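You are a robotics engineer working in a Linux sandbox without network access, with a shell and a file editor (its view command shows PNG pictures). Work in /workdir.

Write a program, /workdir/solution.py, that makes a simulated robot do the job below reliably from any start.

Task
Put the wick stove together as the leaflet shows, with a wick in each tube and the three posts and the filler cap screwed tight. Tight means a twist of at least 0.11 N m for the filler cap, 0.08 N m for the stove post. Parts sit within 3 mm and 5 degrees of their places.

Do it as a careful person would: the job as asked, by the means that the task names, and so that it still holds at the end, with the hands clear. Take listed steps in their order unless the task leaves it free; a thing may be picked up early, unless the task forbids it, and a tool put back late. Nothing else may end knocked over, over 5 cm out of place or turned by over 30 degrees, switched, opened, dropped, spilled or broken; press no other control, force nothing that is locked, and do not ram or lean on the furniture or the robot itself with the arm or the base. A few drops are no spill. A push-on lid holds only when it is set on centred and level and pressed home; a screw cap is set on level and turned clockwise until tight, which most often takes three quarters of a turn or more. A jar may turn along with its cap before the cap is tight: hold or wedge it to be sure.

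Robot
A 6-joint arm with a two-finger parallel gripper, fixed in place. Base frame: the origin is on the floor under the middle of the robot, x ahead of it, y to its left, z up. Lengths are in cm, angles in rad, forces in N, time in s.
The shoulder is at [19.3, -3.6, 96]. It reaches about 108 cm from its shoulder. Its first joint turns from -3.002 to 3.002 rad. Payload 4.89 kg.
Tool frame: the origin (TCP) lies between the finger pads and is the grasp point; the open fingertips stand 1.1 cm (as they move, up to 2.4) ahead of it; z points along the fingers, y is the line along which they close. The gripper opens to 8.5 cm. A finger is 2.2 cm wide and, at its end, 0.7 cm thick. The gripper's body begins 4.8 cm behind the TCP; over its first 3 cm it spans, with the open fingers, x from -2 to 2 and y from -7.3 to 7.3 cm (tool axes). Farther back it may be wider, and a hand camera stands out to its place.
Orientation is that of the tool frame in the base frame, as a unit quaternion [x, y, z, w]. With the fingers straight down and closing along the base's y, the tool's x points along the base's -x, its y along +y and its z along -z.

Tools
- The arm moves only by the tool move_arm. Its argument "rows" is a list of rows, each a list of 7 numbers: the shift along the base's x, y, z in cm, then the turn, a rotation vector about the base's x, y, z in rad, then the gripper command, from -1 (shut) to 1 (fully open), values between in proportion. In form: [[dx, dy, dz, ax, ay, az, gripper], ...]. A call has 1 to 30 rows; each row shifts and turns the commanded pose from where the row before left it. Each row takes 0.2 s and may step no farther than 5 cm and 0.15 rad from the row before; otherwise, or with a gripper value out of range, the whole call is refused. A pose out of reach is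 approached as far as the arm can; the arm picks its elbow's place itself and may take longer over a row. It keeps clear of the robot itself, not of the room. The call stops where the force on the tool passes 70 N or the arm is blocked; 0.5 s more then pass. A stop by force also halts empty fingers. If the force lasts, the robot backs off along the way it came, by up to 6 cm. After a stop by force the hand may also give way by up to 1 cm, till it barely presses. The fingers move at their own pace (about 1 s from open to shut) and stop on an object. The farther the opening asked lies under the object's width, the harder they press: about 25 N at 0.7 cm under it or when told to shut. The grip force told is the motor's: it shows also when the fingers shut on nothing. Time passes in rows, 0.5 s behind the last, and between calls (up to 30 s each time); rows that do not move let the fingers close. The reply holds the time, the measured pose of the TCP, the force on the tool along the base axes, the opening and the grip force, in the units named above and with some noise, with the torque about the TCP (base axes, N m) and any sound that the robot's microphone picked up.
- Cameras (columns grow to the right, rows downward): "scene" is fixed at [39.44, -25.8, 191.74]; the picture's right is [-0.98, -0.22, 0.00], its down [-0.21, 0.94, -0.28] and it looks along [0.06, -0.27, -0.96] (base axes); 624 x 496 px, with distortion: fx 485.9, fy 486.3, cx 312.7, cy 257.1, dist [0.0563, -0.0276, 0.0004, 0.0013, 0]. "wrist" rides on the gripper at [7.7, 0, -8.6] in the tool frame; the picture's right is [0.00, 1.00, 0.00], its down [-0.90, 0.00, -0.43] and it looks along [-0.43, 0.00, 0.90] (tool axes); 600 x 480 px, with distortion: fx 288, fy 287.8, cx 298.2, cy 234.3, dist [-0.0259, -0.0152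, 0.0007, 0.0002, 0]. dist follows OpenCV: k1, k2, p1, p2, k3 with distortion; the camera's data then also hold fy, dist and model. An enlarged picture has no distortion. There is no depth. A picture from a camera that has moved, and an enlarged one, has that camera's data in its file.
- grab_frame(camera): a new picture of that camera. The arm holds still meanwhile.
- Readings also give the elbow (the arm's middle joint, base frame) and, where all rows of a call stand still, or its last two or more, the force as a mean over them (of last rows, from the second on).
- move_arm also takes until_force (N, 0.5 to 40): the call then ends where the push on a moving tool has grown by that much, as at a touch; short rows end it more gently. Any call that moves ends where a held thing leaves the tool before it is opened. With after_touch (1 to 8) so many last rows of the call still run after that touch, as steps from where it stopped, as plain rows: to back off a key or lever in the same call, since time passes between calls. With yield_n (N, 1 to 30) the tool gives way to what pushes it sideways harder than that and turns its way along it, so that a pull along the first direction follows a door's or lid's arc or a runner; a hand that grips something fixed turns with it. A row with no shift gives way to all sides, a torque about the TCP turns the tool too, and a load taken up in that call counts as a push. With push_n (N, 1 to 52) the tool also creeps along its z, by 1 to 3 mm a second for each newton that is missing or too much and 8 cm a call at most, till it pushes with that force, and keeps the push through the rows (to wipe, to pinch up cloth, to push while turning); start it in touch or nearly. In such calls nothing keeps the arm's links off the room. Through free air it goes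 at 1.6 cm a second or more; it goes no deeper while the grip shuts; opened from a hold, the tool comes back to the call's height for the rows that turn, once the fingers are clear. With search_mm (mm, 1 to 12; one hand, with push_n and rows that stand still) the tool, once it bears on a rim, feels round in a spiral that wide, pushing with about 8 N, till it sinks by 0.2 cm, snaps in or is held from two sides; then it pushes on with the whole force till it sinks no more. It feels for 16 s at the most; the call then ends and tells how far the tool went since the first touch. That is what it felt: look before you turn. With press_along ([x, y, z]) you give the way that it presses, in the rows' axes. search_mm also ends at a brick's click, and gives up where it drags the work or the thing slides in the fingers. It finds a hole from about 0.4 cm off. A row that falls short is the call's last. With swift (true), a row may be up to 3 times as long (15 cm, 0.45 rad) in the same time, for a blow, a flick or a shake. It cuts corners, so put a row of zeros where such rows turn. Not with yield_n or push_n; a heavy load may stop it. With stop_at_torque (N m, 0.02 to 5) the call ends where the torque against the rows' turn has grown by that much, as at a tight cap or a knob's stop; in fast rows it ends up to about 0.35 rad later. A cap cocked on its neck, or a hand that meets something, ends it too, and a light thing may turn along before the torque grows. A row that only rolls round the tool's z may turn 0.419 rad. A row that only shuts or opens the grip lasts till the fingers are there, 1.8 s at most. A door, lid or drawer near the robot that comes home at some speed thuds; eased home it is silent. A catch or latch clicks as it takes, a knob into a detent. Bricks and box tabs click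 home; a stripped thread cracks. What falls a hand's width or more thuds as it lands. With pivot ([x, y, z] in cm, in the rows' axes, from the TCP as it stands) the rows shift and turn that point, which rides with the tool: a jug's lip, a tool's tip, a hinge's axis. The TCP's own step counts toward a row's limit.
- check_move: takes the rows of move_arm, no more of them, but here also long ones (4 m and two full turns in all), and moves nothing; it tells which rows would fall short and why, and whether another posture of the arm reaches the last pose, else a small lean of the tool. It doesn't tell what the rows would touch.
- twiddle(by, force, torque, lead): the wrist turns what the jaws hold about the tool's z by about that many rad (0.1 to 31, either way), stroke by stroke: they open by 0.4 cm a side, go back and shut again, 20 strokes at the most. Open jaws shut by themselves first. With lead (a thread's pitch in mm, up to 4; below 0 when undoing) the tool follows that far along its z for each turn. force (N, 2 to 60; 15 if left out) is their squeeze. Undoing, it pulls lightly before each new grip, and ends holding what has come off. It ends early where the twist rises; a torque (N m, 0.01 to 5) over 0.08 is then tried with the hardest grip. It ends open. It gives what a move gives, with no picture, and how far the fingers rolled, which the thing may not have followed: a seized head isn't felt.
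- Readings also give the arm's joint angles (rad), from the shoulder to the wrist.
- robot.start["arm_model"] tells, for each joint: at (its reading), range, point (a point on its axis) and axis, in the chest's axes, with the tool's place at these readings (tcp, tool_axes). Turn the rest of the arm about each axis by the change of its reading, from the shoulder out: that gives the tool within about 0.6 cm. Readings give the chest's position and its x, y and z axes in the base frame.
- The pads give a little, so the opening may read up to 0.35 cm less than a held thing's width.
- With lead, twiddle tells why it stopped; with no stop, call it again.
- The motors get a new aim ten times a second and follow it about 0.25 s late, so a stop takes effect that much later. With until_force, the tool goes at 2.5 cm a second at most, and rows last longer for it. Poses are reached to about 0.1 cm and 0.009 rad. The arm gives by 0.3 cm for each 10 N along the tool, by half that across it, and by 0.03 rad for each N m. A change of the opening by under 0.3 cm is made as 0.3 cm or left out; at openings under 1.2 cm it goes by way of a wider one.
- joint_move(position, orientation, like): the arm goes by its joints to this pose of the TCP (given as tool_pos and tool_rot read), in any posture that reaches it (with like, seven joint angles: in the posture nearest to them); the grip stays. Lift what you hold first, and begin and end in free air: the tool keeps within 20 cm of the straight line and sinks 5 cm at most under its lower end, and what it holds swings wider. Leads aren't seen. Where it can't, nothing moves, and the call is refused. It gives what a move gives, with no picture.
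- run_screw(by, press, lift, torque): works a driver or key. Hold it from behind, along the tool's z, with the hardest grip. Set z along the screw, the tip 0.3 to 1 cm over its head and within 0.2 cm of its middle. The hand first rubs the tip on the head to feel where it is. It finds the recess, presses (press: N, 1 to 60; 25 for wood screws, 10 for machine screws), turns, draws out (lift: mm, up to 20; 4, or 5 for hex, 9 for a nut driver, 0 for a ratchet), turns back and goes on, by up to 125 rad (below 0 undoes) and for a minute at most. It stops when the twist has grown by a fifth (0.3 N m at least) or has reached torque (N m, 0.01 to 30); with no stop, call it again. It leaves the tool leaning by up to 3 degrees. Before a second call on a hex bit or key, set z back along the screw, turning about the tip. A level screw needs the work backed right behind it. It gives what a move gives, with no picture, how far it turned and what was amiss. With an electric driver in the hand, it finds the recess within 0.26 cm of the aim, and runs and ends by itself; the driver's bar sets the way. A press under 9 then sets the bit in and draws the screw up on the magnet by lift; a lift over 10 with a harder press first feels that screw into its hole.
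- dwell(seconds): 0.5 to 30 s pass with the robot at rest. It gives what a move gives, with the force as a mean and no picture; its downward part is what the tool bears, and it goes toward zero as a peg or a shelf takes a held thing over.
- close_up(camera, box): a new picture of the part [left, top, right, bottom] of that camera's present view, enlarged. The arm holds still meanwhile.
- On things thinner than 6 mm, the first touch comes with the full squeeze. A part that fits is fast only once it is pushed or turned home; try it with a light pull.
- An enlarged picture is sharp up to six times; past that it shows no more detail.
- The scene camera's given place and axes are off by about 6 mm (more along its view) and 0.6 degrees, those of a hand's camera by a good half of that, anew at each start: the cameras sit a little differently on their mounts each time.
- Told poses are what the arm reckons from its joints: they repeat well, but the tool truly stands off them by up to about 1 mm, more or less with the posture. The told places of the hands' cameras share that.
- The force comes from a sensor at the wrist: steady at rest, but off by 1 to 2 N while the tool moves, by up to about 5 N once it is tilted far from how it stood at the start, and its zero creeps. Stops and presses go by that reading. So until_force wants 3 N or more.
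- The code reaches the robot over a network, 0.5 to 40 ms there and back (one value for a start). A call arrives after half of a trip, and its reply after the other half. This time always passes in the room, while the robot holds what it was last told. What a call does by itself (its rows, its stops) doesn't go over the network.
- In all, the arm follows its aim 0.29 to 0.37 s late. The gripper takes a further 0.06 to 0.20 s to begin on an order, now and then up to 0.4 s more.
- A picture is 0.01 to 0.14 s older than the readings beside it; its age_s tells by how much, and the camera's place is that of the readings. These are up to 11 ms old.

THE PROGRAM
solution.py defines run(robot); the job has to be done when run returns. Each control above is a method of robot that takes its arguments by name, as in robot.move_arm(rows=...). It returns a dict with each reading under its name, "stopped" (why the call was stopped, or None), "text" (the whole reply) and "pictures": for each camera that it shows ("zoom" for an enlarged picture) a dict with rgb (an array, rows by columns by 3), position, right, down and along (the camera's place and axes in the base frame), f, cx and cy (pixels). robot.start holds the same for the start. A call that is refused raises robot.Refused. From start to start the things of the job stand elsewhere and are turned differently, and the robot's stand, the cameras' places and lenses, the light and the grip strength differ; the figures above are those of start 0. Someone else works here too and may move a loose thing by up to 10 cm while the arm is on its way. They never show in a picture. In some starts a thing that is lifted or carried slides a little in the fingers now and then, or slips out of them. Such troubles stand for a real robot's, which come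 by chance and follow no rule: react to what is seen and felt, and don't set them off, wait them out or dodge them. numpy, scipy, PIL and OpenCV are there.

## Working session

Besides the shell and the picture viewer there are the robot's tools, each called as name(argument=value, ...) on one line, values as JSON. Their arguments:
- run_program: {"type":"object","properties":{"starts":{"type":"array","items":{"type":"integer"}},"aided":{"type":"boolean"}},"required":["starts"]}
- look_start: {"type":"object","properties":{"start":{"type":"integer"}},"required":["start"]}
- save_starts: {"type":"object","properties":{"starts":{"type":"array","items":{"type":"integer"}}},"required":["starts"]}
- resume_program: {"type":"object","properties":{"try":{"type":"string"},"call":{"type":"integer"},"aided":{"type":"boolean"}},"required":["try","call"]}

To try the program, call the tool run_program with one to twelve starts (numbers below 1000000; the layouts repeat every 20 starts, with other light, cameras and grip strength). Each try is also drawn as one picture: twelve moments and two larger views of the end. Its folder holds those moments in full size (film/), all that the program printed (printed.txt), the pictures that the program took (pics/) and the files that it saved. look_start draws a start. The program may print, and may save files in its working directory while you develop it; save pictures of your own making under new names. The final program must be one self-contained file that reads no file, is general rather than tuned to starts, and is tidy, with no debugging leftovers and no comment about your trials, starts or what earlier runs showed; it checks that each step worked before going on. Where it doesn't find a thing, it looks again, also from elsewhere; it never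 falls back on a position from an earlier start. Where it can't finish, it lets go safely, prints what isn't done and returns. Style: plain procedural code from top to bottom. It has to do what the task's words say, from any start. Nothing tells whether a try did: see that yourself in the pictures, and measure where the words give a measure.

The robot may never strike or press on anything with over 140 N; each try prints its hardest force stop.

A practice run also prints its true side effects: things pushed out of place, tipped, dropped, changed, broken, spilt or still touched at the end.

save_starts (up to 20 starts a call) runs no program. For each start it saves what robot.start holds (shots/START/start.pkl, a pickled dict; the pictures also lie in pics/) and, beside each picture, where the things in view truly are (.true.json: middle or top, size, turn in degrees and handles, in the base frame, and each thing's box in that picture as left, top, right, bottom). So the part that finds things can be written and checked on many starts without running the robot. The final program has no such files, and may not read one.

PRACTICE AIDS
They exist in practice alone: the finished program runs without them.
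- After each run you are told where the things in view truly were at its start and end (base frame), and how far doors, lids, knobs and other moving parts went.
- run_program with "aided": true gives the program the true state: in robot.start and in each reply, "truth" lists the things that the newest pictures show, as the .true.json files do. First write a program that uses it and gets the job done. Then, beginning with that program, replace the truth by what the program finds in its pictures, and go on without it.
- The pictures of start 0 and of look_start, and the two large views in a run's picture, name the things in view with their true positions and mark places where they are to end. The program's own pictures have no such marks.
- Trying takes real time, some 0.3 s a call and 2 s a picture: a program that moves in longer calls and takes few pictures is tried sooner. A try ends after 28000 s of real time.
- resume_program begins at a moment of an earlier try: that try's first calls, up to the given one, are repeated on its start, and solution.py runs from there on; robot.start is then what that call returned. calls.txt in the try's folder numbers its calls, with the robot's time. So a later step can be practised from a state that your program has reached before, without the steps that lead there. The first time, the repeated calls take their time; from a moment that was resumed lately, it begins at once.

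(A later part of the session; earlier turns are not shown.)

run_program(starts=[68,69,70,71,72,73,74,75,76,77,78,79])

```text
start 68: the program ran to its end; ended at 1157 s after 579 calls; force stops 0; side effects: none; picture: runs/056_start68/film.png
truly, at the start (base frame, cm): stove tank middle [52.2, -52.0, 77.6], turned -138.0 degrees; burner plate middle [73.3, -44.9, 74.4], turned -131.0 degrees; stiff wick middle [63.3, -21.5, 76.3], turned -137.0 degrees; stiff wick middle [60.6, -23.9, 76.3], turned -137.0 degrees; stiff wick middle [58.0, -26.4, 76.3], turned -137.0 degrees; stiff wick middle [55.3, -28.8, 76.3], turned -137.0 degrees; stiff wick middle [65.8, -24.3, 76.3], turned -137.0 degrees; stiff wick middle [63.2, -26.7, 76.3], turned -137.0 degrees; stiff wick middle [60.6, -29.1, 76.3], turned -137.0 degrees; stiff wick middle [57.9, -31.6, 76.3], turned -137.0 degrees; narrow chimney middle [74.5, -14.5, 76.5], turned -135.0 degrees; middle chimney middle [42.7, -74.1, 77.4], turned 142.0 degrees; green jacket middle [36.9, -91.6, 78.3], turned -148.0 degrees; flame spreader middle [18.0, -74.1, 74.5], turned 118.0 degrees; pan ring middle [87.1, -29.2, 74.2], turned -123.0 degrees; filler cap middle [21.7, -61.3, 73.8], turned -140.0 degrees
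truly, at the end (base frame, cm): stove tank middle [52.2, -51.9, 77.6], turned -139.0 degrees; burner plate middle [52.3, -52.0, 82.4], turned 176.0 degrees; stiff wick middle [51.0, -48.3, 81.8], turned -122.0 degrees; stiff wick middle [55.7, -50.7, 81.8], turned -138.0 degrees; stiff wick middle [53.4, -55.4, 81.8], turned 161.0 degrees; stiff wick middle [50.6, -55.2, 81.8], turned -138.0 degrees; narrow chimney middle [52.3, -51.9, 84.9], turned 70.0 degrees; middle chimney middle [52.3, -51.9, 85.8], turned -103.0 degrees; green jacket middle [52.3, -51.9, 86.7], turned -76.0 degrees; flame spreader middle [52.2, -51.9, 89.1], turned 115.0 degrees; pan ring middle [52.2, -51.8, 94.1], turned -19.0 degrees; filler cap middle [46.9, -45.9, 80.1], turned -77.0 degrees; stove post middle [54.8, -44.1, 86.7], turned 148.0 degrees; stove post middle [57.6, -58.0, 86.7], turned 59.0 degrees; stove post middle [44.2, -53.5, 86.7], turned -63.0 degrees

start 69: the program ran to its end; ended at 1424 s after 545 calls; force stops 0; side effects: none; picture: runs/056_start69/film.png
truly, at the start (base frame, cm): stove tank middle [58.8, -58.6, 77.6], turned -132.0 degrees; burner plate middle [80.2, -46.9, 74.4], turned -128.0 degrees; stiff wick middle [73.1, -32.0, 76.3], turned -143.0 degrees; stiff wick middle [70.3, -34.2, 76.3], turned -143.0 degrees; stiff wick middle [67.4, -36.4, 76.3], turned -143.0 degrees; stiff wick middle [64.5, -38.6, 76.3], turned -143.0 degrees; stiff wick middle [75.4, -35.0, 76.3], turned -143.0 degrees; stiff wick middle [72.6, -37.2, 76.3], turned -143.0 degrees; stiff wick middle [69.7, -39.4, 76.3], turned -143.0 degrees; stiff wick middle [66.8, -41.6, 76.3], turned -143.0 degrees; narrow chimney middle [78.4, -24.4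, 76.5], turned 145.0 degrees; middle chimney middle [44.3, -73.9, 77.4], turned -150.0 degrees; green jacket middle [39.4, -93.4, 78.3], turned -103.0 degrees; flame spreader middle [26.5, -83.9, 74.5], turned -132.0 degrees; pan ring middle [94.2, -33.4, 74.2], turned -41.0 degrees; filler cap middle [33.8, -61.8, 73.8], turned 39.0 degrees
truly, at the end (base frame, cm): stove tank middle [58.8, -58.6, 77.6], turned -132.0 degrees; burner plate middle [58.9, -58.6, 82.4], turned -177.0 degrees; stiff wick middle [57.2, -55.3, 81.8], turned -57.0 degrees; stiff wick middle [62.2, -57.0, 81.8], turned 94.0 degrees; stiff wick middle [60.3, -61.9, 81.8], turned -176.0 degrees; stiff wick middle [55.5, -60.2, 81.8], turned 78.0 degrees; stiff wick middle [60.1, -55.1, 81.8], turned -162.0 degrees; stiff wick middle [62.3, -59.8, 81.8], turned -118.0 degrees; stiff wick middle [57.6, -62.1, 81.8], turned 122.0 degrees; stiff wick middle [55.3, -57.3, 81.8], turned -42.0 degrees; narrow chimney middle [64.3, -81.3, 75.9], turned 68.0 degrees; middle chimney middle [44.3, -73.9, 77.4], turned -150.0 degrees; green jacket middle [39.4, -93.4, 78.3], turned -103.0 degrees; flame spreader middle [26.5, -83.9, 74.5], turned -132.0 degrees; pan ring middle [94.2, -33.4, 74.2], turned -41.0 degrees; filler cap middle [52.9, -53.2, 80.1], turned 18.0 degrees
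Stopped: the narrow chimney is out of reach. Not fitted: narrow chimney, flame spreader, middle chimney, green jacket, post, post, post, pan ring.

start 70: the program ran to its end; ended at 1150 s after 588 calls; force stops 0; side effects: none; picture: runs/056_start70/film.png
truly, at the start (base frame, cm): stove tank middle [52.7, -55.0, 77.6], turned -128.0 degrees; burner plate middle [69.7, -42.7, 74.4], turned -149.0 degrees; stiff wick middle [60.9, -25.3, 76.3], turned -130.0 degrees; stiff wick middle [58.6, -28.1, 76.3], turned -130.0 degrees; stiff wick middle [56.2, -30.8, 76.3], turned -130.0 degrees; stiff wick middle [53.9, -33.6, 76.3], turned -130.0 degrees; stiff wick middle [63.8, -27.8, 76.3], turned -130.0 degrees; stiff wick middle [61.5, -30.5, 76.3], turned -130.0 degrees; stiff wick middle [59.1, -33.3, 76.3], turned -130.0 degrees; stiff wick middle [56.8, -36.0, 76.3], turned -130.0 degrees; narrow chimney middle [73.7, -15.5, 76.5], turned 95.0 degrees; middle chimney middle [51.6, -83.2, 77.4], turned -155.0 degrees; green jacket middle [25.6, -89.1, 78.3], turned -50.0 degrees; flame spreader middle [14.5, -75.8, 74.5], turned 137.0 degrees; pan ring middle [86.2, -30.8, 74.2], turned -119.0 degrees; filler cap middle [48.4, -72.2, 73.8], turned -9.0 degrees
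truly, at the end (base frame, cm): stove tank middle [52.6, -55.0, 77.6], turned -128.0 degrees; burner plate middle [52.5, -55.0, 82.4], turned -83.0 degrees; stiff wick middle [50.8, -51.9, 81.8], turned -143.0 degrees; stiff wick middle [55.9, -53.2, 81.8], turned 37.0 degrees; stiff wick middle [54.4, -58.3, 81.8], turned -9.0 degrees; stiff wick middle [49.4, -56.9, 81.8], turned -174.0 degrees; stiff wick middle [53.7, -51.5, 81.8], turned -158.0 degrees; stiff wick middle [56.2, -56.1, 81.8], turned -114.0 degrees; stiff wick middle [51.6, -58.6, 81.8], turned -112.0 degrees; stiff wick middle [49.1, -54.1, 81.8], turned -98.0 degrees; narrow chimney middle [52.6, -55.0, 84.9], turned -33.0 degrees; middle chimney middle [52.4, -54.9, 85.8], turned 138.0 degrees; green jacket middle [52.6, -55.0, 86.7], turned -88.0 degrees; flame spreader middle [52.5, -55.0, 89.1], turned 83.0 degrees; pan ring middle [86.2, -30.8, 74.2], turned -119.0 degrees; filler cap middle [46.4, -50.1, 80.1], turned -59.0 degrees
Stopped: the tank is not to be seen. Not fitted: post, post, post, pan ring.

start 71: the program ran to its end; ended at 1163 s after 575 calls; force stops 0; side effects: none; picture: runs/056_start71/film.png
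truly, at the start (base frame, cm): stove tank middle [55.0, -55.2, 77.6], turned -139.0 degrees; burner plate middle [71.4, -42.2, 74.4], turned -130.0 degrees; stiff wick middle [63.9, -26.7, 76.3], turned -134.0 degrees; stiff wick middle [61.4, -29.3, 76.3], turned -134.0 degrees; stiff wick middle [58.8, -31.9, 76.3], turned -134.0 degrees; stiff wick middle [56.3, -34.5, 76.3], turned -134.0 degrees; stiff wick middle [66.6, -29.4, 76.3], turned -134.0 degrees; stiff wick middle [64.1, -32.0, 76.3], turned -134.0 degrees; stiff wick middle [61.6, -34.5, 76.3], turned -134.0 degrees; stiff wick middle [59.0, -37.1, 76.3], turned -134.0 degrees; narrow chimney middle [69.8, -18.5, 76.5], turned 56.0 degrees; middle chimney middle [43.0, -69.5, 77.4], turned 112.0 degrees; green jacket middle [43.3, -91.7, 78.3], turned -38.0 degrees; flame spreader middle [24.8, -82.0, 74.5], turned 33.0 degrees; pan ring middle [86.6, -28.7, 74.2], turned -118.0 degrees; filler cap middle [50.4, -37.2, 73.8], turned 73.0 degrees
truly, at the end (base frame, cm): stove tank middle [55.0, -55.2, 77.6], turned -139.0 degrees; burner plate middle [55.1, -55.3, 82.4], turned 175.0 degrees; stiff wick middle [53.8, -51.7, 81.8], turned 177.0 degrees; stiff wick middle [58.3, -56.8, 81.8], turned -125.0 degrees; stiff wick middle [51.6, -53.6, 81.8], turned -108.0 degrees; narrow chimney middle [55.0, -55.4, 84.9], turned -38.0 degrees; middle chimney middle [55.0, -55.1, 85.8], turned 153.0 degrees; green jacket middle [55.1, -55.3, 86.7], turned 78.0 degrees; flame spreader middle [55.1, -55.4, 89.1], turned -1.0 degrees; pan ring middle [55.0, -55.2, 94.1], turned -139.0 degrees; filler cap middle [49.7, -49.2, 80.1], turned 91.0 degrees; stove post middle [57.6, -47.4, 86.7], turned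 123.0 degrees; stove post middle [60.4, -61.4, 86.7], turned -59.0 degrees; stove post middle [46.9, -56.8, 86.7], turned -28.0 degrees

start 72: the program ran to its end; ended at 1161 s after 560 calls; force stops 0; side effects: none; picture: runs/056_start72/film.png
truly, at the start (base frame, cm): stove tank middle [62.1, -49.8, 77.6], turned -134.0 degrees; burner plate middle [85.2, -40.5, 74.4], turned -126.0 degrees; stiff wick middle [71.5, -24.3, 76.3], turned -118.0 degrees; stiff wick middle [69.8, -27.5, 76.3], turned -118.0 degrees; stiff wick middle [68.1, -30.7, 76.3], turned -118.0 degrees; stiff wick middle [66.4, -33.9, 76.3], turned -118.0 degrees; stiff wick middle [74.8, -26.1, 76.3], turned -118.0 degrees; stiff wick middle [73.1, -29.3, 76.3], turned -118.0 degrees; stiff wick middle [71.4, -32.5, 76.3], turned -118.0 degrees; stiff wick middle [69.7, -35.7, 76.3], turned -118.0 degrees; narrow chimney middle [79.2, -10.2, 76.5], turned 14.0 degrees; middle chimney middle [55.3, -68.7, 77.4], turned -111.0 degrees; green jacket middle [62.2, -84.7, 78.3], turned -63.0 degrees; flame spreader middle [25.8, -76.4, 74.5], turned 84.0 degrees; pan ring middle [96.6, -22.9, 74.2], turned -119.0 degrees; filler cap middle [21.6, -68.4, 73.8], turned -105.0 degrees
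truly, at the end (base frame, cm): stove tank middle [61.9, -49.9, 77.6], turned -135.0 degrees; burner plate middle [62.0, -50.0, 82.4], turned 136.0 degrees; stiff wick middle [60.6, -46.4, 81.8], turned -29.0 degrees; stiff wick middle [63.4, -53.3, 81.8], turned 167.0 degrees; narrow chimney middle [62.1, -50.0, 84.9], turned 0.0 degrees; middle chimney middle [62.0, -49.9, 85.8], turned 10.0 degrees; green jacket middle [62.0, -49.9, 86.7], turned 28.0 degrees; flame spreader middle [62.0, -49.9, 89.1], turned 85.0 degrees; pan ring middle [61.9, -49.9, 94.1], turned -135.0 degrees; filler cap middle [56.3, -44.2, 80.1], turned -86.0 degrees; stove post middle [64.1, -41.9, 86.7], turned 130.0 degrees; stove post middle [67.7, -55.7, 86.7], turned -74.0 degrees; stove post middle [54.0, -52.0, 86.7], turned -34.0 degrees

start 73: the program ran to its end; ended at 1164 s after 582 calls; force stops 0; side effects: none; picture: runs/056_start73/film.png
truly, at the start (base frame, cm): stove tank middle [51.1, -44.4, 77.6], turned -129.0 degrees; burner plate middle [71.3, -35.4, 74.4], turned -142.0 degrees; stiff wick middle [61.8, -12.8, 76.3], turned -141.0 degrees; stiff wick middle [59.0, -15.1, 76.3], turned -141.0 degrees; stiff wick middle [56.2, -17.4, 76.3], turned -141.0 degrees; stiff wick middle [53.4, -19.7, 76.3], turned -141.0 degrees; stiff wick middle [64.2, -15.7, 76.3], turned -141.0 degrees; stiff wick middle [61.4, -18.0, 76.3], turned -141.0 degrees; stiff wick middle [58.6, -20.3, 76.3], turned -141.0 degrees; stiff wick middle [55.8, -22.6, 76.3], turned -141.0 degrees; narrow chimney middle [72.3, -5.0, 76.5], turned 53.0 degrees; middle chimney middle [35.9, -58.7, 77.4], turned -128.0 degrees; green jacket middle [41.5, -74.6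, 78.3], turned 174.0 degrees; flame spreader middle [12.4, -72.5, 74.5], turned 64.0 degrees; pan ring middle [83.3, -18.2, 74.2], turned -134.0 degrees; filler cap middle [30.4, -40.0, 73.8], turned -162.0 degrees
truly, at the end (base frame, cm): stove tank middle [50.8, -44.7, 77.6], turned -132.0 degrees; burner plate middle [50.8, -44.8, 82.4], turned -176.0 degrees; stiff wick middle [54.2, -43.1, 81.8], turned 63.0 degrees; stiff wick middle [47.4, -46.3, 81.8], turned 138.0 degrees; narrow chimney middle [50.8, -44.8, 84.9], turned -31.0 degrees; middle chimney middle [50.8, -44.7, 85.8], turned -52.0 degrees; green jacket middle [50.8, -44.8, 86.7], turned -152.0 degrees; flame spreader middle [50.8, -44.7, 89.1], turned 101.0 degrees; pan ring middle [50.8, -44.8, 94.1], turned -12.0 degrees; filler cap middle [44.8, -39.4, 80.1], turned -123.0 degrees; stove post middle [52.5, -36.7, 86.7], turned -146.0 degrees; stove post middle [56.9, -50.2, 86.7], turned 87.0 degrees; stove post middle [43.0, -47.3, 86.7], turned -19.0 degrees

start 74: the program ran to its end; ended at 1358 s after 646 calls; force stops 0; side effects: none; picture: runs/056_start74/film.png
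truly, at the start (base frame, cm): stove tank middle [40.6, -49.6, 77.6], turned -138.0 degrees; burner plate middle [61.6, -40.2, 74.4], turned 60.0 degrees; stiff wick middle [49.3, -21.8, 76.3], turned -133.0 degrees; stiff wick middle [46.8, -24.4, 76.3], turned -133.0 degrees; stiff wick middle [44.4, -27.1, 76.3], turned -133.0 degrees; stiff wick middle [41.9, -29.7, 76.3], turned -133.0 degrees; stiff wick middle [52.1, -24.4, 76.3], turned -133.0 degrees; stiff wick middle [49.6, -27.0, 76.3], turned -133.0 degrees; stiff wick middle [47.2, -29.7, 76.3], turned -133.0 degrees; stiff wick middle [44.7, -32.3, 76.3], turned -133.0 degrees; narrow chimney middle [62.2, -12.2, 76.5], turned -29.0 degrees; middle chimney middle [29.0, -68.1, 77.4], turned -107.0 degrees; green jacket middle [40.4, -78.5, 78.3], turned 29.0 degrees; flame spreader middle [5.0, -73.3, 74.5], turned -33.0 degrees; pan ring middle [74.6, -22.5, 74.2], turned -40.0 degrees; filler cap middle [11.9, -56.7, 73.8], turned 47.0 degrees
truly, at the end (base frame, cm): stove tank middle [40.6, -49.6, 77.6], turned -138.0 degrees; burner plate middle [40.6, -49.7, 82.4], turned 42.0 degrees; stiff wick middle [44.0, -48.3, 81.8], turned 10.0 degrees; narrow chimney middle [40.5, -49.6, 84.9], turned -110.0 degrees; middle chimney middle [40.5, -49.5, 85.8], turned -48.0 degrees; green jacket middle [40.6, -49.7, 86.7], turned 115.0 degrees; flame spreader middle [40.5, -49.6, 89.1], turned -125.0 degrees; pan ring middle [72.5, -25.9, 74.2], turned -42.0 degrees; filler cap middle [35.2, -43.7, 80.1], turned 4.0 degrees; stove post middle [43.1, -41.8, 86.7], turned -152.0 degrees; stove post middle [46.1, -55.6, 86.7], turned 107.0 degrees; stove post middle [32.6, -51.3, 86.7], turned -25.0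 degrees
Stopped: the pan ring has slipped out of the fingers. Not fitted: pan ring.

start 75: the program ran to its end; ended at 1121 s after 567 calls; force stops 0; side effects: none; picture: runs/056_start75/film.png
truly, at the start (base frame, cm): stove tank middle [51.0, -59.8, 77.6], turned -143.0 degrees; burner plate middle [69.8, -49.7, 74.4], turned -122.0 degrees; stiff wick middle [63.7, -32.3, 76.3], turned -138.0 degrees; stiff wick middle [61.0, -34.7, 76.3], turned -138.0 degrees; stiff wick middle [58.3, -37.1, 76.3], turned -138.0 degrees; stiff wick middle [55.6, -39.4, 76.3], turned -138.0 degrees; stiff wick middle [66.3, -35.1, 76.3], turned -138.0 degrees; stiff wick middle [63.6, -37.5, 76.3], turned -138.0 degrees; stiff wick middle [60.9, -39.9, 76.3], turned -138.0 degrees; stiff wick middle [58.2, -42.3, 76.3], turned -138.0 degrees; narrow chimney middle [70.1, -27.2, 76.5], turned -127.0 degrees; middle chimney middle [43.8, -84.6, 77.4], turned -78.0 degrees; green jacket middle [31.6, -100.5, 78.3], turned -175.0 degrees; flame spreader middle [11.9, -85.1, 74.5], turned 96.0 degrees; pan ring middle [86.1, -37.3, 74.2], turned -119.0 degrees; filler cap middle [43.4, -45.8, 73.8], turned 11.0 degrees
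truly, at the end (base frame, cm): stove tank middle [50.9, -59.8, 77.6], turned -145.0 degrees; burner plate middle [51.0, -60.0, 82.4], turned -55.0 degrees; stiff wick middle [54.1, -61.8, 81.8], turned -130.0 degrees; stiff wick middle [47.8, -57.9, 81.8], turned -146.0 degrees; narrow chimney middle [50.9, -59.9, 84.9], turned -123.0 degrees; middle chimney middle [51.0, -59.9, 85.8], turned -178.0 degrees; green jacket middle [50.9, -60.0, 86.7], turned 100.0 degrees; flame spreader middle [50.9, -59.8, 89.1], turned 87.0 degrees; pan ring middle [50.9, -59.8, 94.1], turned -145.0 degrees; filler cap middle [46.3, -53.3, 80.1], turned 128.0 degrees; stove post middle [54.3, -52.4, 86.7], turned 164.0 degrees; stove post middle [55.7, -66.5, 86.7], turned -79.0 degrees; stove post middle [42.8, -60.6, 86.7], turned -47.0 degrees

start 76: the program ran to its end; ended at 1185 s after 580 calls; force stops 0; side effects: none; picture: runs/056_start76/film.png
truly, at the start (base frame, cm): stove tank middle [53.0, -54.3, 77.6], turned -136.0 degrees; burner plate middle [71.3, -43.8, 74.4], turned -148.0 degrees; stiff wick middle [64.7, -28.2, 76.3], turned -136.0 degrees; stiff wick middle [62.2, -30.7, 76.3], turned -136.0 degrees; stiff wick middle [59.6, -33.2, 76.3], turned -136.0 degrees; stiff wick middle [57.0, -35.7, 76.3], turned -136.0 degrees; stiff wick middle [67.4, -30.9, 76.3], turned -136.0 degrees; stiff wick middle [64.8, -33.4, 76.3], turned -136.0 degrees; stiff wick middle [62.2, -35.9, 76.3], turned -136.0 degrees; stiff wick middle [59.6, -38.4, 76.3], turned -136.0 degrees; narrow chimney middle [70.0, -15.6, 76.5], turned 20.0 degrees; middle chimney middle [40.8, -66.2, 77.4], turned -131.0 degrees; green jacket middle [38.5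, -83.8, 78.3], turned -119.0 degrees; flame spreader middle [19.2, -84.8, 74.5], turned 77.0 degrees; pan ring middle [83.5, -26.6, 74.2], turned -124.0 degrees; filler cap middle [21.3, -59.1, 73.8], turned 71.0 degrees
truly, at the end (base frame, cm): stove tank middle [53.0, -54.3, 77.6], turned -136.0 degrees; burner plate middle [53.0, -54.2, 82.4], turned -90.0 degrees; stiff wick middle [51.7, -50.8, 81.8], turned -105.0 degrees; stiff wick middle [56.5, -52.9, 81.8], turned -89.0 degrees; stiff wick middle [56.4, -55.7, 81.8], turned -122.0 degrees; stiff wick middle [49.6, -52.7, 81.8], turned -105.0 degrees; narrow chimney middle [52.9, -54.2, 84.9], turned -55.0 degrees; middle chimney middle [53.0, -54.1, 85.8], turned -100.0 degrees; green jacket middle [52.9, -54.3, 86.7], turned -15.0 degrees; flame spreader middle [52.9, -54.3, 89.1], turned 63.0 degrees; pan ring middle [53.0, -54.2, 94.1], turned -136.0 degrees; filler cap middle [47.4, -48.5, 80.1], turned 90.0 degrees; stove post middle [55.2, -46.4, 86.7], turned -100.0 degrees; stove post middle [58.7, -60.1, 86.7], turned 134.0 degrees; stove post middle [45.0, -56.3, 86.7], turned 37.0 degrees

start 77: the program ran to its end; ended at 1177 s after 560 calls; force stops 0; side effects: none; picture: runs/056_start77/film.png
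truly, at the start (base frame, cm): stove tank middle [46.1, -57.1, 77.6], turned -132.0 degrees; burner plate middle [68.1, -44.5, 74.4], turned -125.0 degrees; stiff wick middle [60.9, -31.3, 76.3], turned -138.0 degrees; stiff wick middle [58.3, -33.7, 76.3], turned -138.0 degrees; stiff wick middle [55.6, -36.1, 76.3], turned -138.0 degrees; stiff wick middle [52.9, -38.6, 76.3], turned -138.0 degrees; stiff wick middle [63.5, -34.1, 76.3], turned -138.0 degrees; stiff wick middle [60.8, -36.5, 76.3], turned -138.0 degrees; stiff wick middle [58.1, -39.0, 76.3], turned -138.0 degrees; stiff wick middle [55.5, -41.4, 76.3], turned -138.0 degrees; narrow chimney middle [63.2, -20.3, 76.5], turned 160.0 degrees; middle chimney middle [52.6, -79.8, 77.4], turned -89.0 degrees; green jacket middle [30.5, -94.9, 78.3], turned 131.0 degrees; flame spreader middle [16.4, -81.4, 74.5], turned -107.0 degrees; pan ring middle [84.6, -30.8, 74.2], turned -140.0 degrees; filler cap middle [54.4, -28.5, 73.8], turned 81.0 degrees
truly, at the end (base frame, cm): stove tank middle [46.1, -57.0, 77.6], turned -133.0 degrees; burner plate middle [46.1, -56.9, 82.4], turned -178.0 degrees; stiff wick middle [44.5, -53.6, 81.8], turned 77.0 degrees; stiff wick middle [47.7, -60.3, 81.8], turned 169.0 degrees; stiff wick middle [49.6, -58.2, 81.8], turned -133.0 degrees; stiff wick middle [42.7, -55.6, 81.8], turned -57.0 degrees; narrow chimney middle [46.1, -56.9, 84.9], turned 132.0 degrees; middle chimney middle [46.1, -56.8, 85.8], turned 18.0 degrees; green jacket middle [46.1, -56.9, 86.7], turned -152.0 degrees; flame spreader middle [46.0, -57.0, 89.1], turned -135.0 degrees; pan ring middle [46.1, -57.0, 94.1], turned -132.0 degrees; filler cap middle [40.2, -51.6, 80.1],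 turned 38.0 degrees; stove post middle [47.9, -48.9, 86.7], turned 174.0 degrees; stove post middle [52.1, -62.5, 86.7], turned 38.0 degrees; stove post middle [38.3, -59.4, 86.7], turned -52.0 degrees; post block middle [26.4, -70.5, 74.4], turned -147.0 degrees

start 78: the program ran to its end; ended at 1188 s after 562 calls; force stops 0; side effects: none; picture: runs/056_start78/film.png
truly, at the start (base frame, cm): stove tank middle [57.9, -58.6, 77.6], turned -132.0 degrees; burner plate middle [82.8, -52.3, 74.4], turned -137.0 degrees; stiff wick middle [67.9, -30.7, 76.3], turned -126.0 degrees; stiff wick middle [65.8, -33.6, 76.3], turned -126.0 degrees; stiff wick middle [63.7, -36.5, 76.3], turned -126.0 degrees; stiff wick middle [61.6, -39.5, 76.3], turned -126.0 degrees; stiff wick middle [71.0, -32.9, 76.3], turned -126.0 degrees; stiff wick middle [68.9, -35.8, 76.3], turned -126.0 degrees; stiff wick middle [66.8, -38.8, 76.3], turned -126.0 degrees; stiff wick middle [64.7, -41.7, 76.3], turned -126.0 degrees; narrow chimney middle [73.8, -24.8, 76.5], turned 67.0 degrees; middle chimney middle [46.4, -81.2, 77.4], turned -33.0 degrees; green jacket middle [33.4, -95.4, 78.3], turned -169.0 degrees; flame spreader middle [15.7, -84.5, 74.5], turned -157.0 degrees; pan ring middle [92.3, -30.8, 74.2], turned -135.0 degrees; filler cap middle [33.3, -63.0, 73.8], turned 96.0 degrees
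truly, at the end (base frame, cm): stove tank middle [57.8, -58.4, 77.6], turned -133.0 degrees; burner plate middle [58.0, -58.4, 82.4], turned 92.0 degrees; stiff wick middle [56.3, -55.1, 81.8], turned -72.0 degrees; stiff wick middle [59.4, -61.7, 81.8], turned -59.0 degrees; narrow chimney middle [57.9, -58.4, 84.9], turned -22.0 degrees; middle chimney middle [57.8, -58.4, 85.8], turned -107.0 degrees; green jacket middle [57.9, -58.5, 86.7], turned 177.0 degrees; flame spreader middle [57.9, -58.4, 89.1], turned -141.0 degrees; pan ring middle [57.8, -58.4, 94.1], turned -133.0 degrees; filler cap middle [51.9, -53.0, 80.1], turned 54.0 degrees; stove post middle [59.6, -50.4, 86.7], turned -178.0 degrees; stove post middle [63.9, -64.0, 86.7], turned -64.0 degrees; stove post middle [50.0, -60.9, 86.7], turned -20.0 degrees

start 79: the program ran to its end; ended at 1147 s after 562 calls; force stops 0; side effects: none; picture: runs/056_start79/film.png
truly, at the start (base frame, cm): stove tank middle [55.7, -46.5, 77.6], turned -117.0 degrees; burner plate middle [71.7, -30.0, 74.4], turned -130.0 degrees; stiff wick middle [56.8, -20.8, 76.3], turned -140.0 degrees; stiff wick middle [64.8, -19.1, 76.3], turned -140.0 degrees; stiff wick middle [62.0, -21.4, 76.3], turned -140.0 degrees; stiff wick middle [59.3, -23.7, 76.3], turned -140.0 degrees; narrow chimney middle [75.7, -8.2, 76.5], turned -21.0 degrees; middle chimney middle [39.5, -62.5, 77.4], turned -39.0 degrees; green jacket middle [43.0, -80.7, 78.3], turned -136.0 degrees; flame spreader middle [19.4, -65.1, 74.5], turned 119.0 degrees; pan ring middle [88.7, -20.9, 74.2], turned -115.0 degrees; filler cap middle [28.9, -47.2, 73.8], turned -135.0 degrees; stove post middle [35.9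, -50.0, 80.9], turned -134.0 degrees; stove post middle [32.4, -53.5, 80.9], turned -134.0 degrees; stove post middle [28.9, -57.1, 80.9], turned -134.0 degrees; post block middle [32.4, -53.5, 74.4], turned -134.0 degrees
truly, at the end (base frame, cm): stove tank middle [55.7, -46.3, 77.6], turned -117.0 degrees; burner plate middle [55.7, -46.5, 82.4], turned -118.0 degrees; stiff wick middle [59.4, -46.6, 81.8], turned -147.0 degrees; stiff wick middle [52.0, -46.0, 81.8], turned 138.0 degrees; narrow chimney middle [55.7, -46.5, 84.9], turned -109.0 degrees; middle chimney middle [55.7, -46.4, 85.8], turned 10.0 degrees; green jacket middle [55.7, -46.4, 86.7], turned -74.0 degrees; flame spreader middle [55.7, -46.5, 89.1], turned 136.0 degrees; pan ring middle [55.8, -46.3, 94.1], turned -118.0 degrees; filler cap middle [48.6, -42.7, 80.1], turned -156.0 degrees; stove post middle [55.3, -38.1, 86.7], turned -97.0 degrees; stove post middle [63.0, -50.1, 86.7], turned 158.0 degrees; stove post middle [48.8, -50.8, 86.7], turned -4.0 degrees
```

```bash
cd /workdir; ls runs/056_start69 runs/056_start69/pics | head -20; for s in 69 70 74; do echo == $s; grep -n -i -E "left the tool|thud|stopped" runs/056_start$s/calls.txt | cut -c1-200 | tail -5; wc -l runs/056_start$s/calls.txt; done; head -5 runs/056_start69/calls.txt | cut -c1-250; cat dev/dbg.py; cat dev/e0.py
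```

```text
runs/056_start69:
calls.txt
film
film.png
pics
printed.txt
solution.py

runs/056_start69/pics:
000_scene.json
000_scene.png
000_wrist.json
000_wrist.png
002_wrist.json
002_wrist.png
004_wrist.json
004_wrist.png
007_wrist.json
007_wrist.png
014_zoom.json
== 69
545 runs/056_start69/calls.txt
== 70
588 runs/056_start70/calls.txt
== 74
646 runs/056_start74/calls.txt
1 2.4 s move_arm
2 2.4 s grab_frame
3 4.7 s move_arm
4 4.7 s grab_frame
5 7.0 s move_arm


# ======== development harness
import pickle,os,time,sys,traceback
np.set_printoptions(suppress=True,precision=3,linewidth=200)
D=SimpleNamespace(n=0,log=open('log.txt','w'),k=0,pics=True,t0=time.time(),last=None)
def note(*a):
    print(f'[{D.n}]',*a,file=D.log,flush=True)
class Proxy:
    def __init__(s,r): s.r=r; s.start=r.start; s.Refused=r.Refused
    def __getattr__(s,name):
        def f(**k):
            D.n+=1; r=getattr(s.r,name)(**k)
            if r.get('truth'): D.truth=r['truth']
            if name not in('grab_frame','close_up'):
                kk={a:b for a,b in k.items() if a!='rows'}
                if kk or r['stopped'] or 'heard' in r['text'] or 'sound' in r['text']:
                    t=r['text']; extra=[l for l in t.split('\n') if not l.startswith(('clock','tool_','ft_','wrist_','width','finger_','joint','elbow','chest'))]
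                    note(' ',name,kk,len(k.get('rows',[])),'z %.2f'%r['tool_pos'][2],'F',r['ft_force'],'T',r['wrist_torque'],'w',r['width'],' '.join(extra)[:400])
            return r
        return f
def overlay(v,form,pose,label):
    im=(v.rgb[...,::-1]*1.25).clip(0,255).astype(np.uint8).copy()
    P,_=outline(v,form,pose)
    if len(P):
        for u in project(v,carry(pose,P)): cv2.circle(im,tuple(int(x) for x in np.round(u*16)),14,(255,0,255),-1,cv2.LINE_AA,4)
    cv2.putText(im,label,(5,20),0,.65,(0,255,255),2); return im
_prepare=prepare
def prepare(views,piece,place,exact=False):
    D.last=piece; return _prepare(views,piece,place,exact)
_refine=refine
def refine(views,form,pose,spreads,axes=np.eye(3),reach=5.0,pivot=None):
    p,q=_refine(views,form,pose,spreads,axes,reach,pivot); who=sys._getframe(1).f_code.co_name; D.k+=1
    name=D.last.kind.name if D.last else ''
    note(f'  fit#{D.k} {who} {name} q={q:.2f} n={sum(len(outline(v,form,p)[0]) for v in views)}',p[0],'d',axes.T@(p[0]-pose[0]),axes.T@turn_between(pose[1],p[1]),'tilt %.3f'%tilt_of(p))
    if D.pics:
        os.makedirs('fits',exist_ok=True); cv2.imwrite(f'fits/{D.k:03d}.jpg',overlay(views[0],form,p,f'{D.k} [{D.n}] {who} {name} {q:.2f}'))
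    return p,q
KINDS={k.name:k for k in (TANK,CAP,PLATE,WICK,NARROW,SPREADER,MIDDLE,JACKET,POST,RING,WICK_BLOCK,POST_BLOCK)}
def save_state(tag,extra=None):
    idx=lambda o:None if o is None else 'arm' if o is arm else [i for i,p in enumerate(bench.pieces) if p is o][0]
    P=[{**vars(p),'kind':p.kind.name,'on':idx(p.on),'home':None} for p in bench.pieces]
    if not os.path.exists('over.pkl'): pickle.dump([SimpleNamespace(**{k:(np.zeros((480,600,1),bool) if k=='rgb' else x) for k,x in vars(v).items() if k in('rgb','pose','told','focal','centre','dist','bare')}) for v in bench.overviews],open('over.pkl','wb'))
    o=arm.optics; o=SimpleNamespace(rgb=np.zeros((480,600,1),bool),focal=o.focal,centre=o.centre,dist=o.dist,pose=o.pose)
    pickle.dump(dict(P=P,n=D.n,bench={k:v for k,v in vars(bench).items() if k not in('pieces','overviews','tank')},arm={**{k:v for k,v in vars(arm).items() if k not in('robot','optics','reply')},'optics':o,'reply':{k:v for k,v in arm.reply.items() if k!='pictures'}},extra=extra),open(f'state_{tag}.pkl','wb'))
    note('STATE',tag,'call',D.n,'t %.0f'%arm.reply['clock'],'real %.0f'%(time.time()-D.t0))
def load_state(robot,run_,tag):
    S=pickle.load(open(f'/workdir/runs/{run_}/state_{tag}.pkl','rb'))
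    bench.overviews=pickle.load(open(f'/workdir/runs/{run_}/over.pkl','rb')); vars(bench).update(S['bench']); vars(arm).update(S['arm']); arm.robot=robot
    bench.pieces[:]=[SimpleNamespace(**{'blocked':[],'doubts':[],'home':None,**p,'lost':None,'kind':KINDS[p['kind']]}) for p in S['P']]
    for p in bench.pieces: p.on=None if p.on is None else arm if p.on=='arm' else bench.pieces[p.on]
    bench.tank=bench.pieces[0]; D.n=S['n']
    return S['extra']
def truth(name):
    look(); take_reply(arm.robot.dwell(seconds=.5))
    return [(t['centre'],t['foot_top_z'],t['tilt'],t['yaw']) for t in getattr(D,'truth',[]) if name in t['name']]

class Abort(Exception): pass
def of_kind(k): return [p for p in bench.pieces if p.kind is k]
_Trouble=Trouble
def _tinit(s,*a):
    Exception.__init__(s,*a); note('TROUBLE',*a); print(f'[{D.n}]',*a)
Trouble.__init__=_tinit
_install=install
def install(piece):
    i=[k for k,p in enumerate(bench.pieces) if p is piece][0]; save_state(f's{i}')
    note('STEP',i,piece.kind.name); _install(piece)
def wrapnote(name,f):
    g=globals()[name]
    def h(*a,**k):
        r=g(*a,**k); note(name.upper(),*f(r,*a)); return r
    globals()[name]=h
for nm in('sink','slip_in'): wrapnote(nm,lambda r,p,a:(p.kind.name,'attempt',a,'gap %.2f'%gap_under(p),'off',(pose_of(p)[0]-seat_of(p)[0])[:2]))
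wrapnote('sits_right',lambda r,p:(p.kind.name,r,p.pose[0]-p.seat[0]))
wrapnote('screw_tight',lambda r,p,*a:(p.kind.name,r))
wrapnote('plan_grasp',lambda r,p:(p.kind.name,r[0],'lean %.2f roll %.2f'%(np.arccos(min(1,-r[1][2,2])),roll_of(r))))
wrapnote('identify',lambda r,p,*a:(p.kind.name,r and (p.pose[0],round(tilt_of(p.pose),1))))
_run=run
def run(robot):
    robot=Proxy(robot)
    try: _run(robot)
    except Abort as e: print('ABORT',e); look(); robot.grab_frame(camera='scene')
    finally: note('END t %.0f'%arm.reply['clock'],'real %.0f'%(time.time()-D.t0))
def resume(robot,run_,tag):
    """goes on from the step saved as tag"""
    robot=Proxy(robot); steps=lay_out(); idx=[[k for k,p in enumerate(bench.pieces) if p is s][0] for s in steps]
    load_state(robot,run_,tag); first=idx.index(int(tag[1:]))
    for i,s in zip(idx,steps): bench.pieces[i].seat=s.seat
    return [bench.pieces[i] for i in idx[first:]]
```

View /workdir/runs/056_start69/film.png

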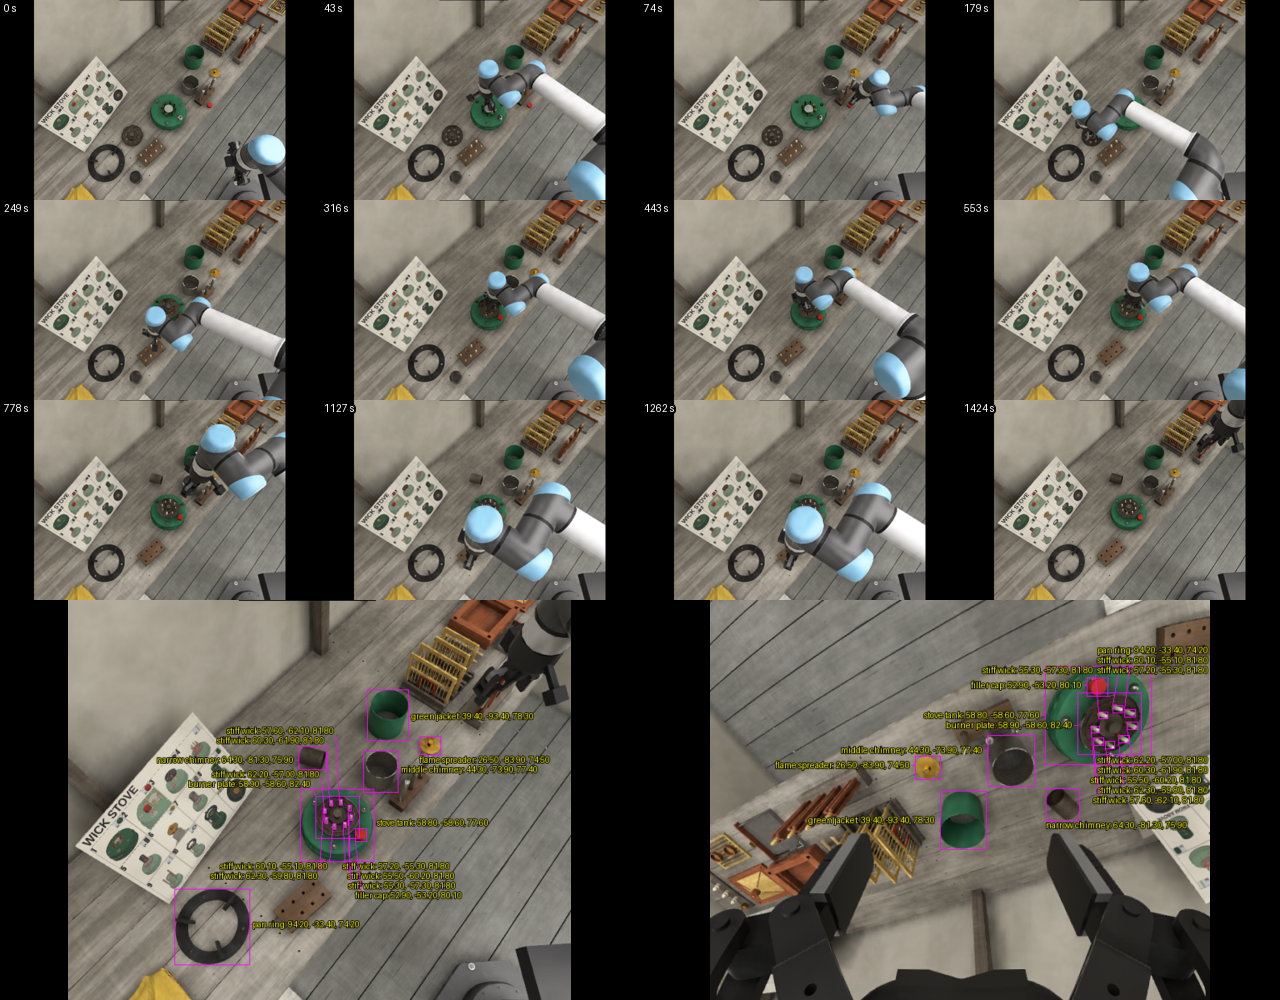

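View /workdir/runs/056_start70/film.png

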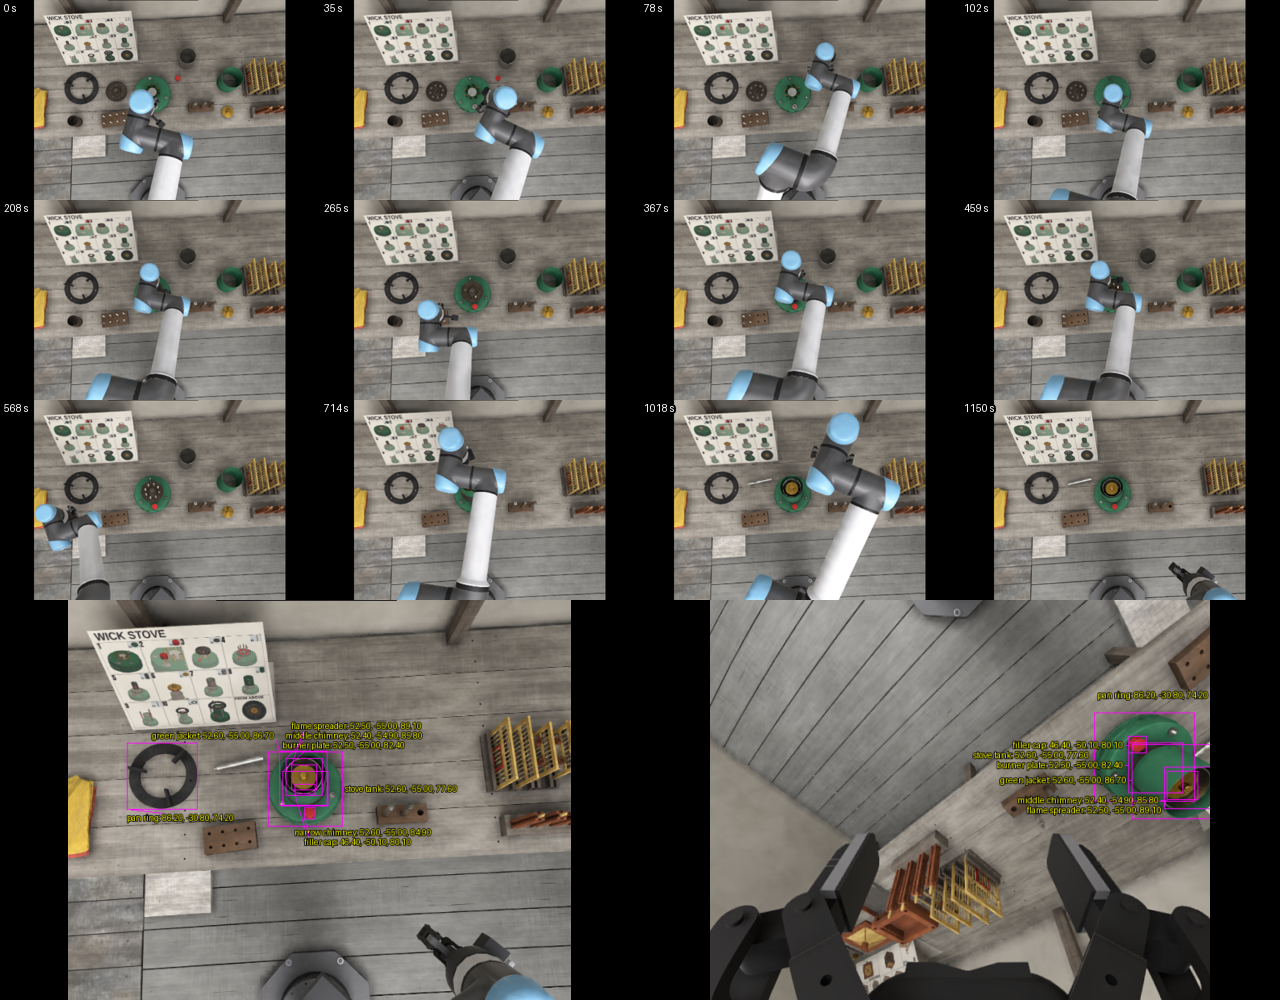

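View /workdir/runs/056_start74/film.png

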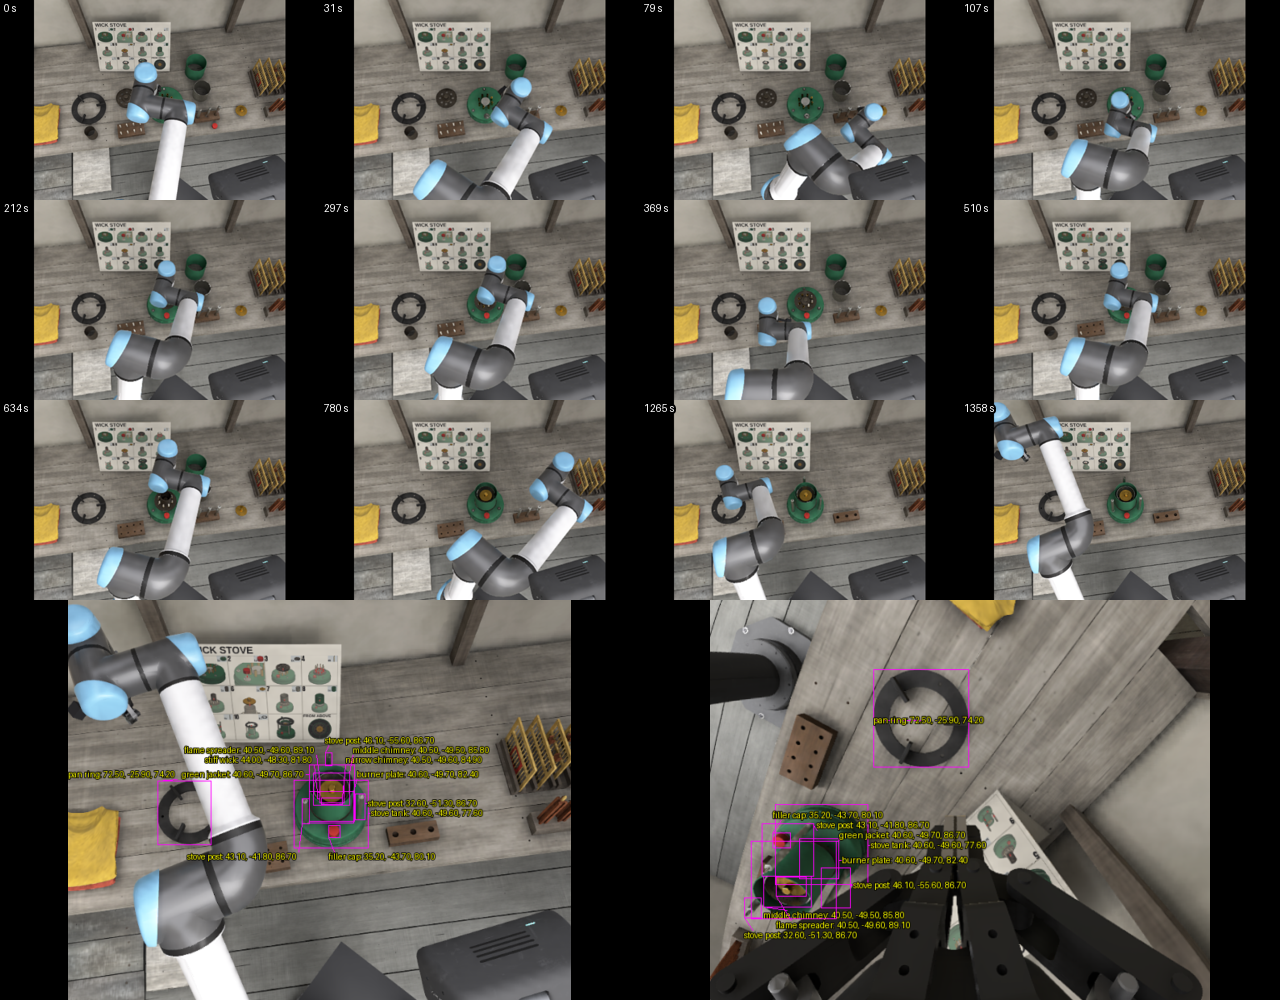

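```bash
cd /workdir && cat dev/mt.py; cat dev/pic.py; ls runs/056_start70/pics/*.png | tail -75 | xargs -n1 basename | tr '\n' ' '; echo; sed -n 425,520p runs/056_start70/calls.txt | tr '\n' ';'; cat runs/056_start70/pics/$(ls runs/056_start70/pics | grep json | tail -1)
```

```text
import cv2,numpy as np,sys
def mont(ims,name,cols=3,size=(600,480)):
    ims=[cv2.resize(i,size,interpolation=cv2.INTER_AREA) for i in ims]
    while len(ims)%cols: ims.append(ims[0]*0)
    cv2.imwrite(f'/workdir/view/{name}.png',np.vstack([np.hstack(ims[i:i+cols]) for i in range(0,len(ims),cols)]))
if __name__=='__main__':
    mont([cv2.imread(f) for f in sys.argv[3:]],sys.argv[1],int(sys.argv[2]))
import glob,re
def pic(run,call):
    calls=[int(l.split()[0]) for l in open(f'/workdir/runs/{run}/calls.txt') if re.search('close_up|grab_frame',l)]
    F=[f for f in sorted(glob.glob(f'/workdir/runs/{run}/pics/*.png'),key=lambda f:int(f.split('/')[-1].split('_')[0])) if '/000_' not in f]
    return F[calls.index(call)] if len(F)==len(calls) else (len(F),len(calls))
439_zoom.png 447_zoom.png 452_zoom.png 453_zoom.png 457_zoom.png 463_zoom.png 469_zoom.png 470_zoom.png 472_zoom.png 473_zoom.png 480_zoom.png 485_zoom.png 486_zoom.png 490_zoom.png 500_zoom.png 503_zoom.png 504_wrist.png 505_zoom.png 508_zoom.png 513_zoom.png 519_zoom.png 520_zoom.png 522_zoom.png 523_zoom.png 526_zoom.png 532_zoom.png 533_zoom.png 535_zoom.png 536_zoom.png 538_zoom.png 539_wrist.png 541_wrist.png 543_wrist.png 545_wrist.png 548_zoom.png 549_wrist.png 551_wrist.png 553_wrist.png 555_wrist.png 557_wrist.png 559_wrist.png 561_wrist.png 564_wrist.png 566_wrist.png 568_wrist.png 570_wrist.png 572_wrist.png 574_wrist.png 577_wrist.png 579_wrist.png 582_wrist.png 584_wrist.png 586_wrist.png 588_wrist.png 590_wrist.png 592_wrist.png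 595_wrist.png 597_wrist.png 599_wrist.png 601_wrist.png 603_wrist.png 606_wrist.png 608_wrist.png 610_wrist.png 612_wrist.png 615_wrist.png 617_wrist.png 619_wrist.png 621_wrist.png 623_wrist.png 625_wrist.png 627_wrist.png 629_wrist.png 631_wrist.png 634_wrist.png 
425 709.2 s move_arm;426 713.9 s move_arm;427 715.2 s move_arm;428 716.0 s move_arm;429 716.1 s close_up;430 716.2 s close_up;431 718.3 s move_arm;432 718.4 s close_up;433 718.5 s close_up;434 719.6 s move_arm;435 721.9 s move_arm;436 724.1 s move_arm;437 726.4 s move_arm;438 728.2 s move_arm;439 729.5 s move_arm;440 729.5 s close_up;441 731.1 s move_arm;442 732.0 s move_arm;443 733.6 s move_arm;444 734.5 s move_arm;445 734.5 s close_up;446 734.6 s close_up;447 735.7 s move_arm;448 738.3 s move_arm;449 742.7 s move_arm;450 742.7 s close_up;451 743.6 s move_arm;452 746.1 s move_arm;453 747.0 s move_arm;454 748.4 s move_arm;455 750.5 s move_arm;456 752.0 s move_arm;457 753.0 s move_arm;458 754.7 s move_arm;459 754.8 s close_up;460 755.7 s move_arm;461 758.1 s move_arm;462 758.1 s close_up;463 758.6 s grab_frame;464 764.1 s close_up;465 767.1 s move_arm;466 771.5 s move_arm;467 771.6 s close_up;468 772.5 s move_arm;469 775.0 s move_arm;470 776.4 s move_arm;471 778.9 s move_arm;472 778.9 s close_up;473 785.1 s move_arm;474 789.9 s move_arm;475 791.2 s move_arm;476 792.0 s move_arm;477 792.1 s close_up;478 792.1 s close_up;479 794.9 s move_arm;480 794.9 s close_up;481 795.0 s close_up;482 796.1 s move_arm;483 800.4 s move_arm;484 800.4 s close_up;485 802.0 s move_arm;486 803.6 s move_arm;487 806.1 s twiddle;488 807.7 s move_arm;489 808.6 s move_arm;490 808.6 s close_up;491 808.9 s close_up;492 810.1 s move_arm;493 810.1 s close_up;494 810.5 s close_up;495 813.5 s move_arm;496 813.5 s close_up;497 814.1 s grab_frame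;498 821.6 s move_arm;499 821.6 s grab_frame;500 824.3 s move_arm;501 824.3 s grab_frame;502 829.2 s move_arm;503 829.2 s grab_frame;504 852.5 s move_arm;505 852.5 s close_up;506 853.1 s grab_frame;507 862.0 s move_arm;508 862.0 s grab_frame;509 864.7 s move_arm;510 864.7 s grab_frame;511 869.6 s move_arm;512 869.6 s grab_frame;513 891.6 s move_arm;514 891.6 s grab_frame;515 893.6 s move_arm;516 893.7 s grab_frame;517 896.5 s move_arm;518 896.5 s grab_frame;519 916.6 s move_arm;520 916.6 s grab_frame;{"position": [7.48, -35.0, 126.68], "right": [0.9986, 0.0518, -0.0044], "down": [0.0466, -0.8531, 0.5198], "along": [0.0231, -0.5192, -0.8544], "f": 288.0, "cx": 298.2, "cy": 234.3, "fy": 287.8, "dist": [-0.0259, -0.0152, 0.0007, 0.0002, 0], "model": "radial", "age_s": 0.021}
```

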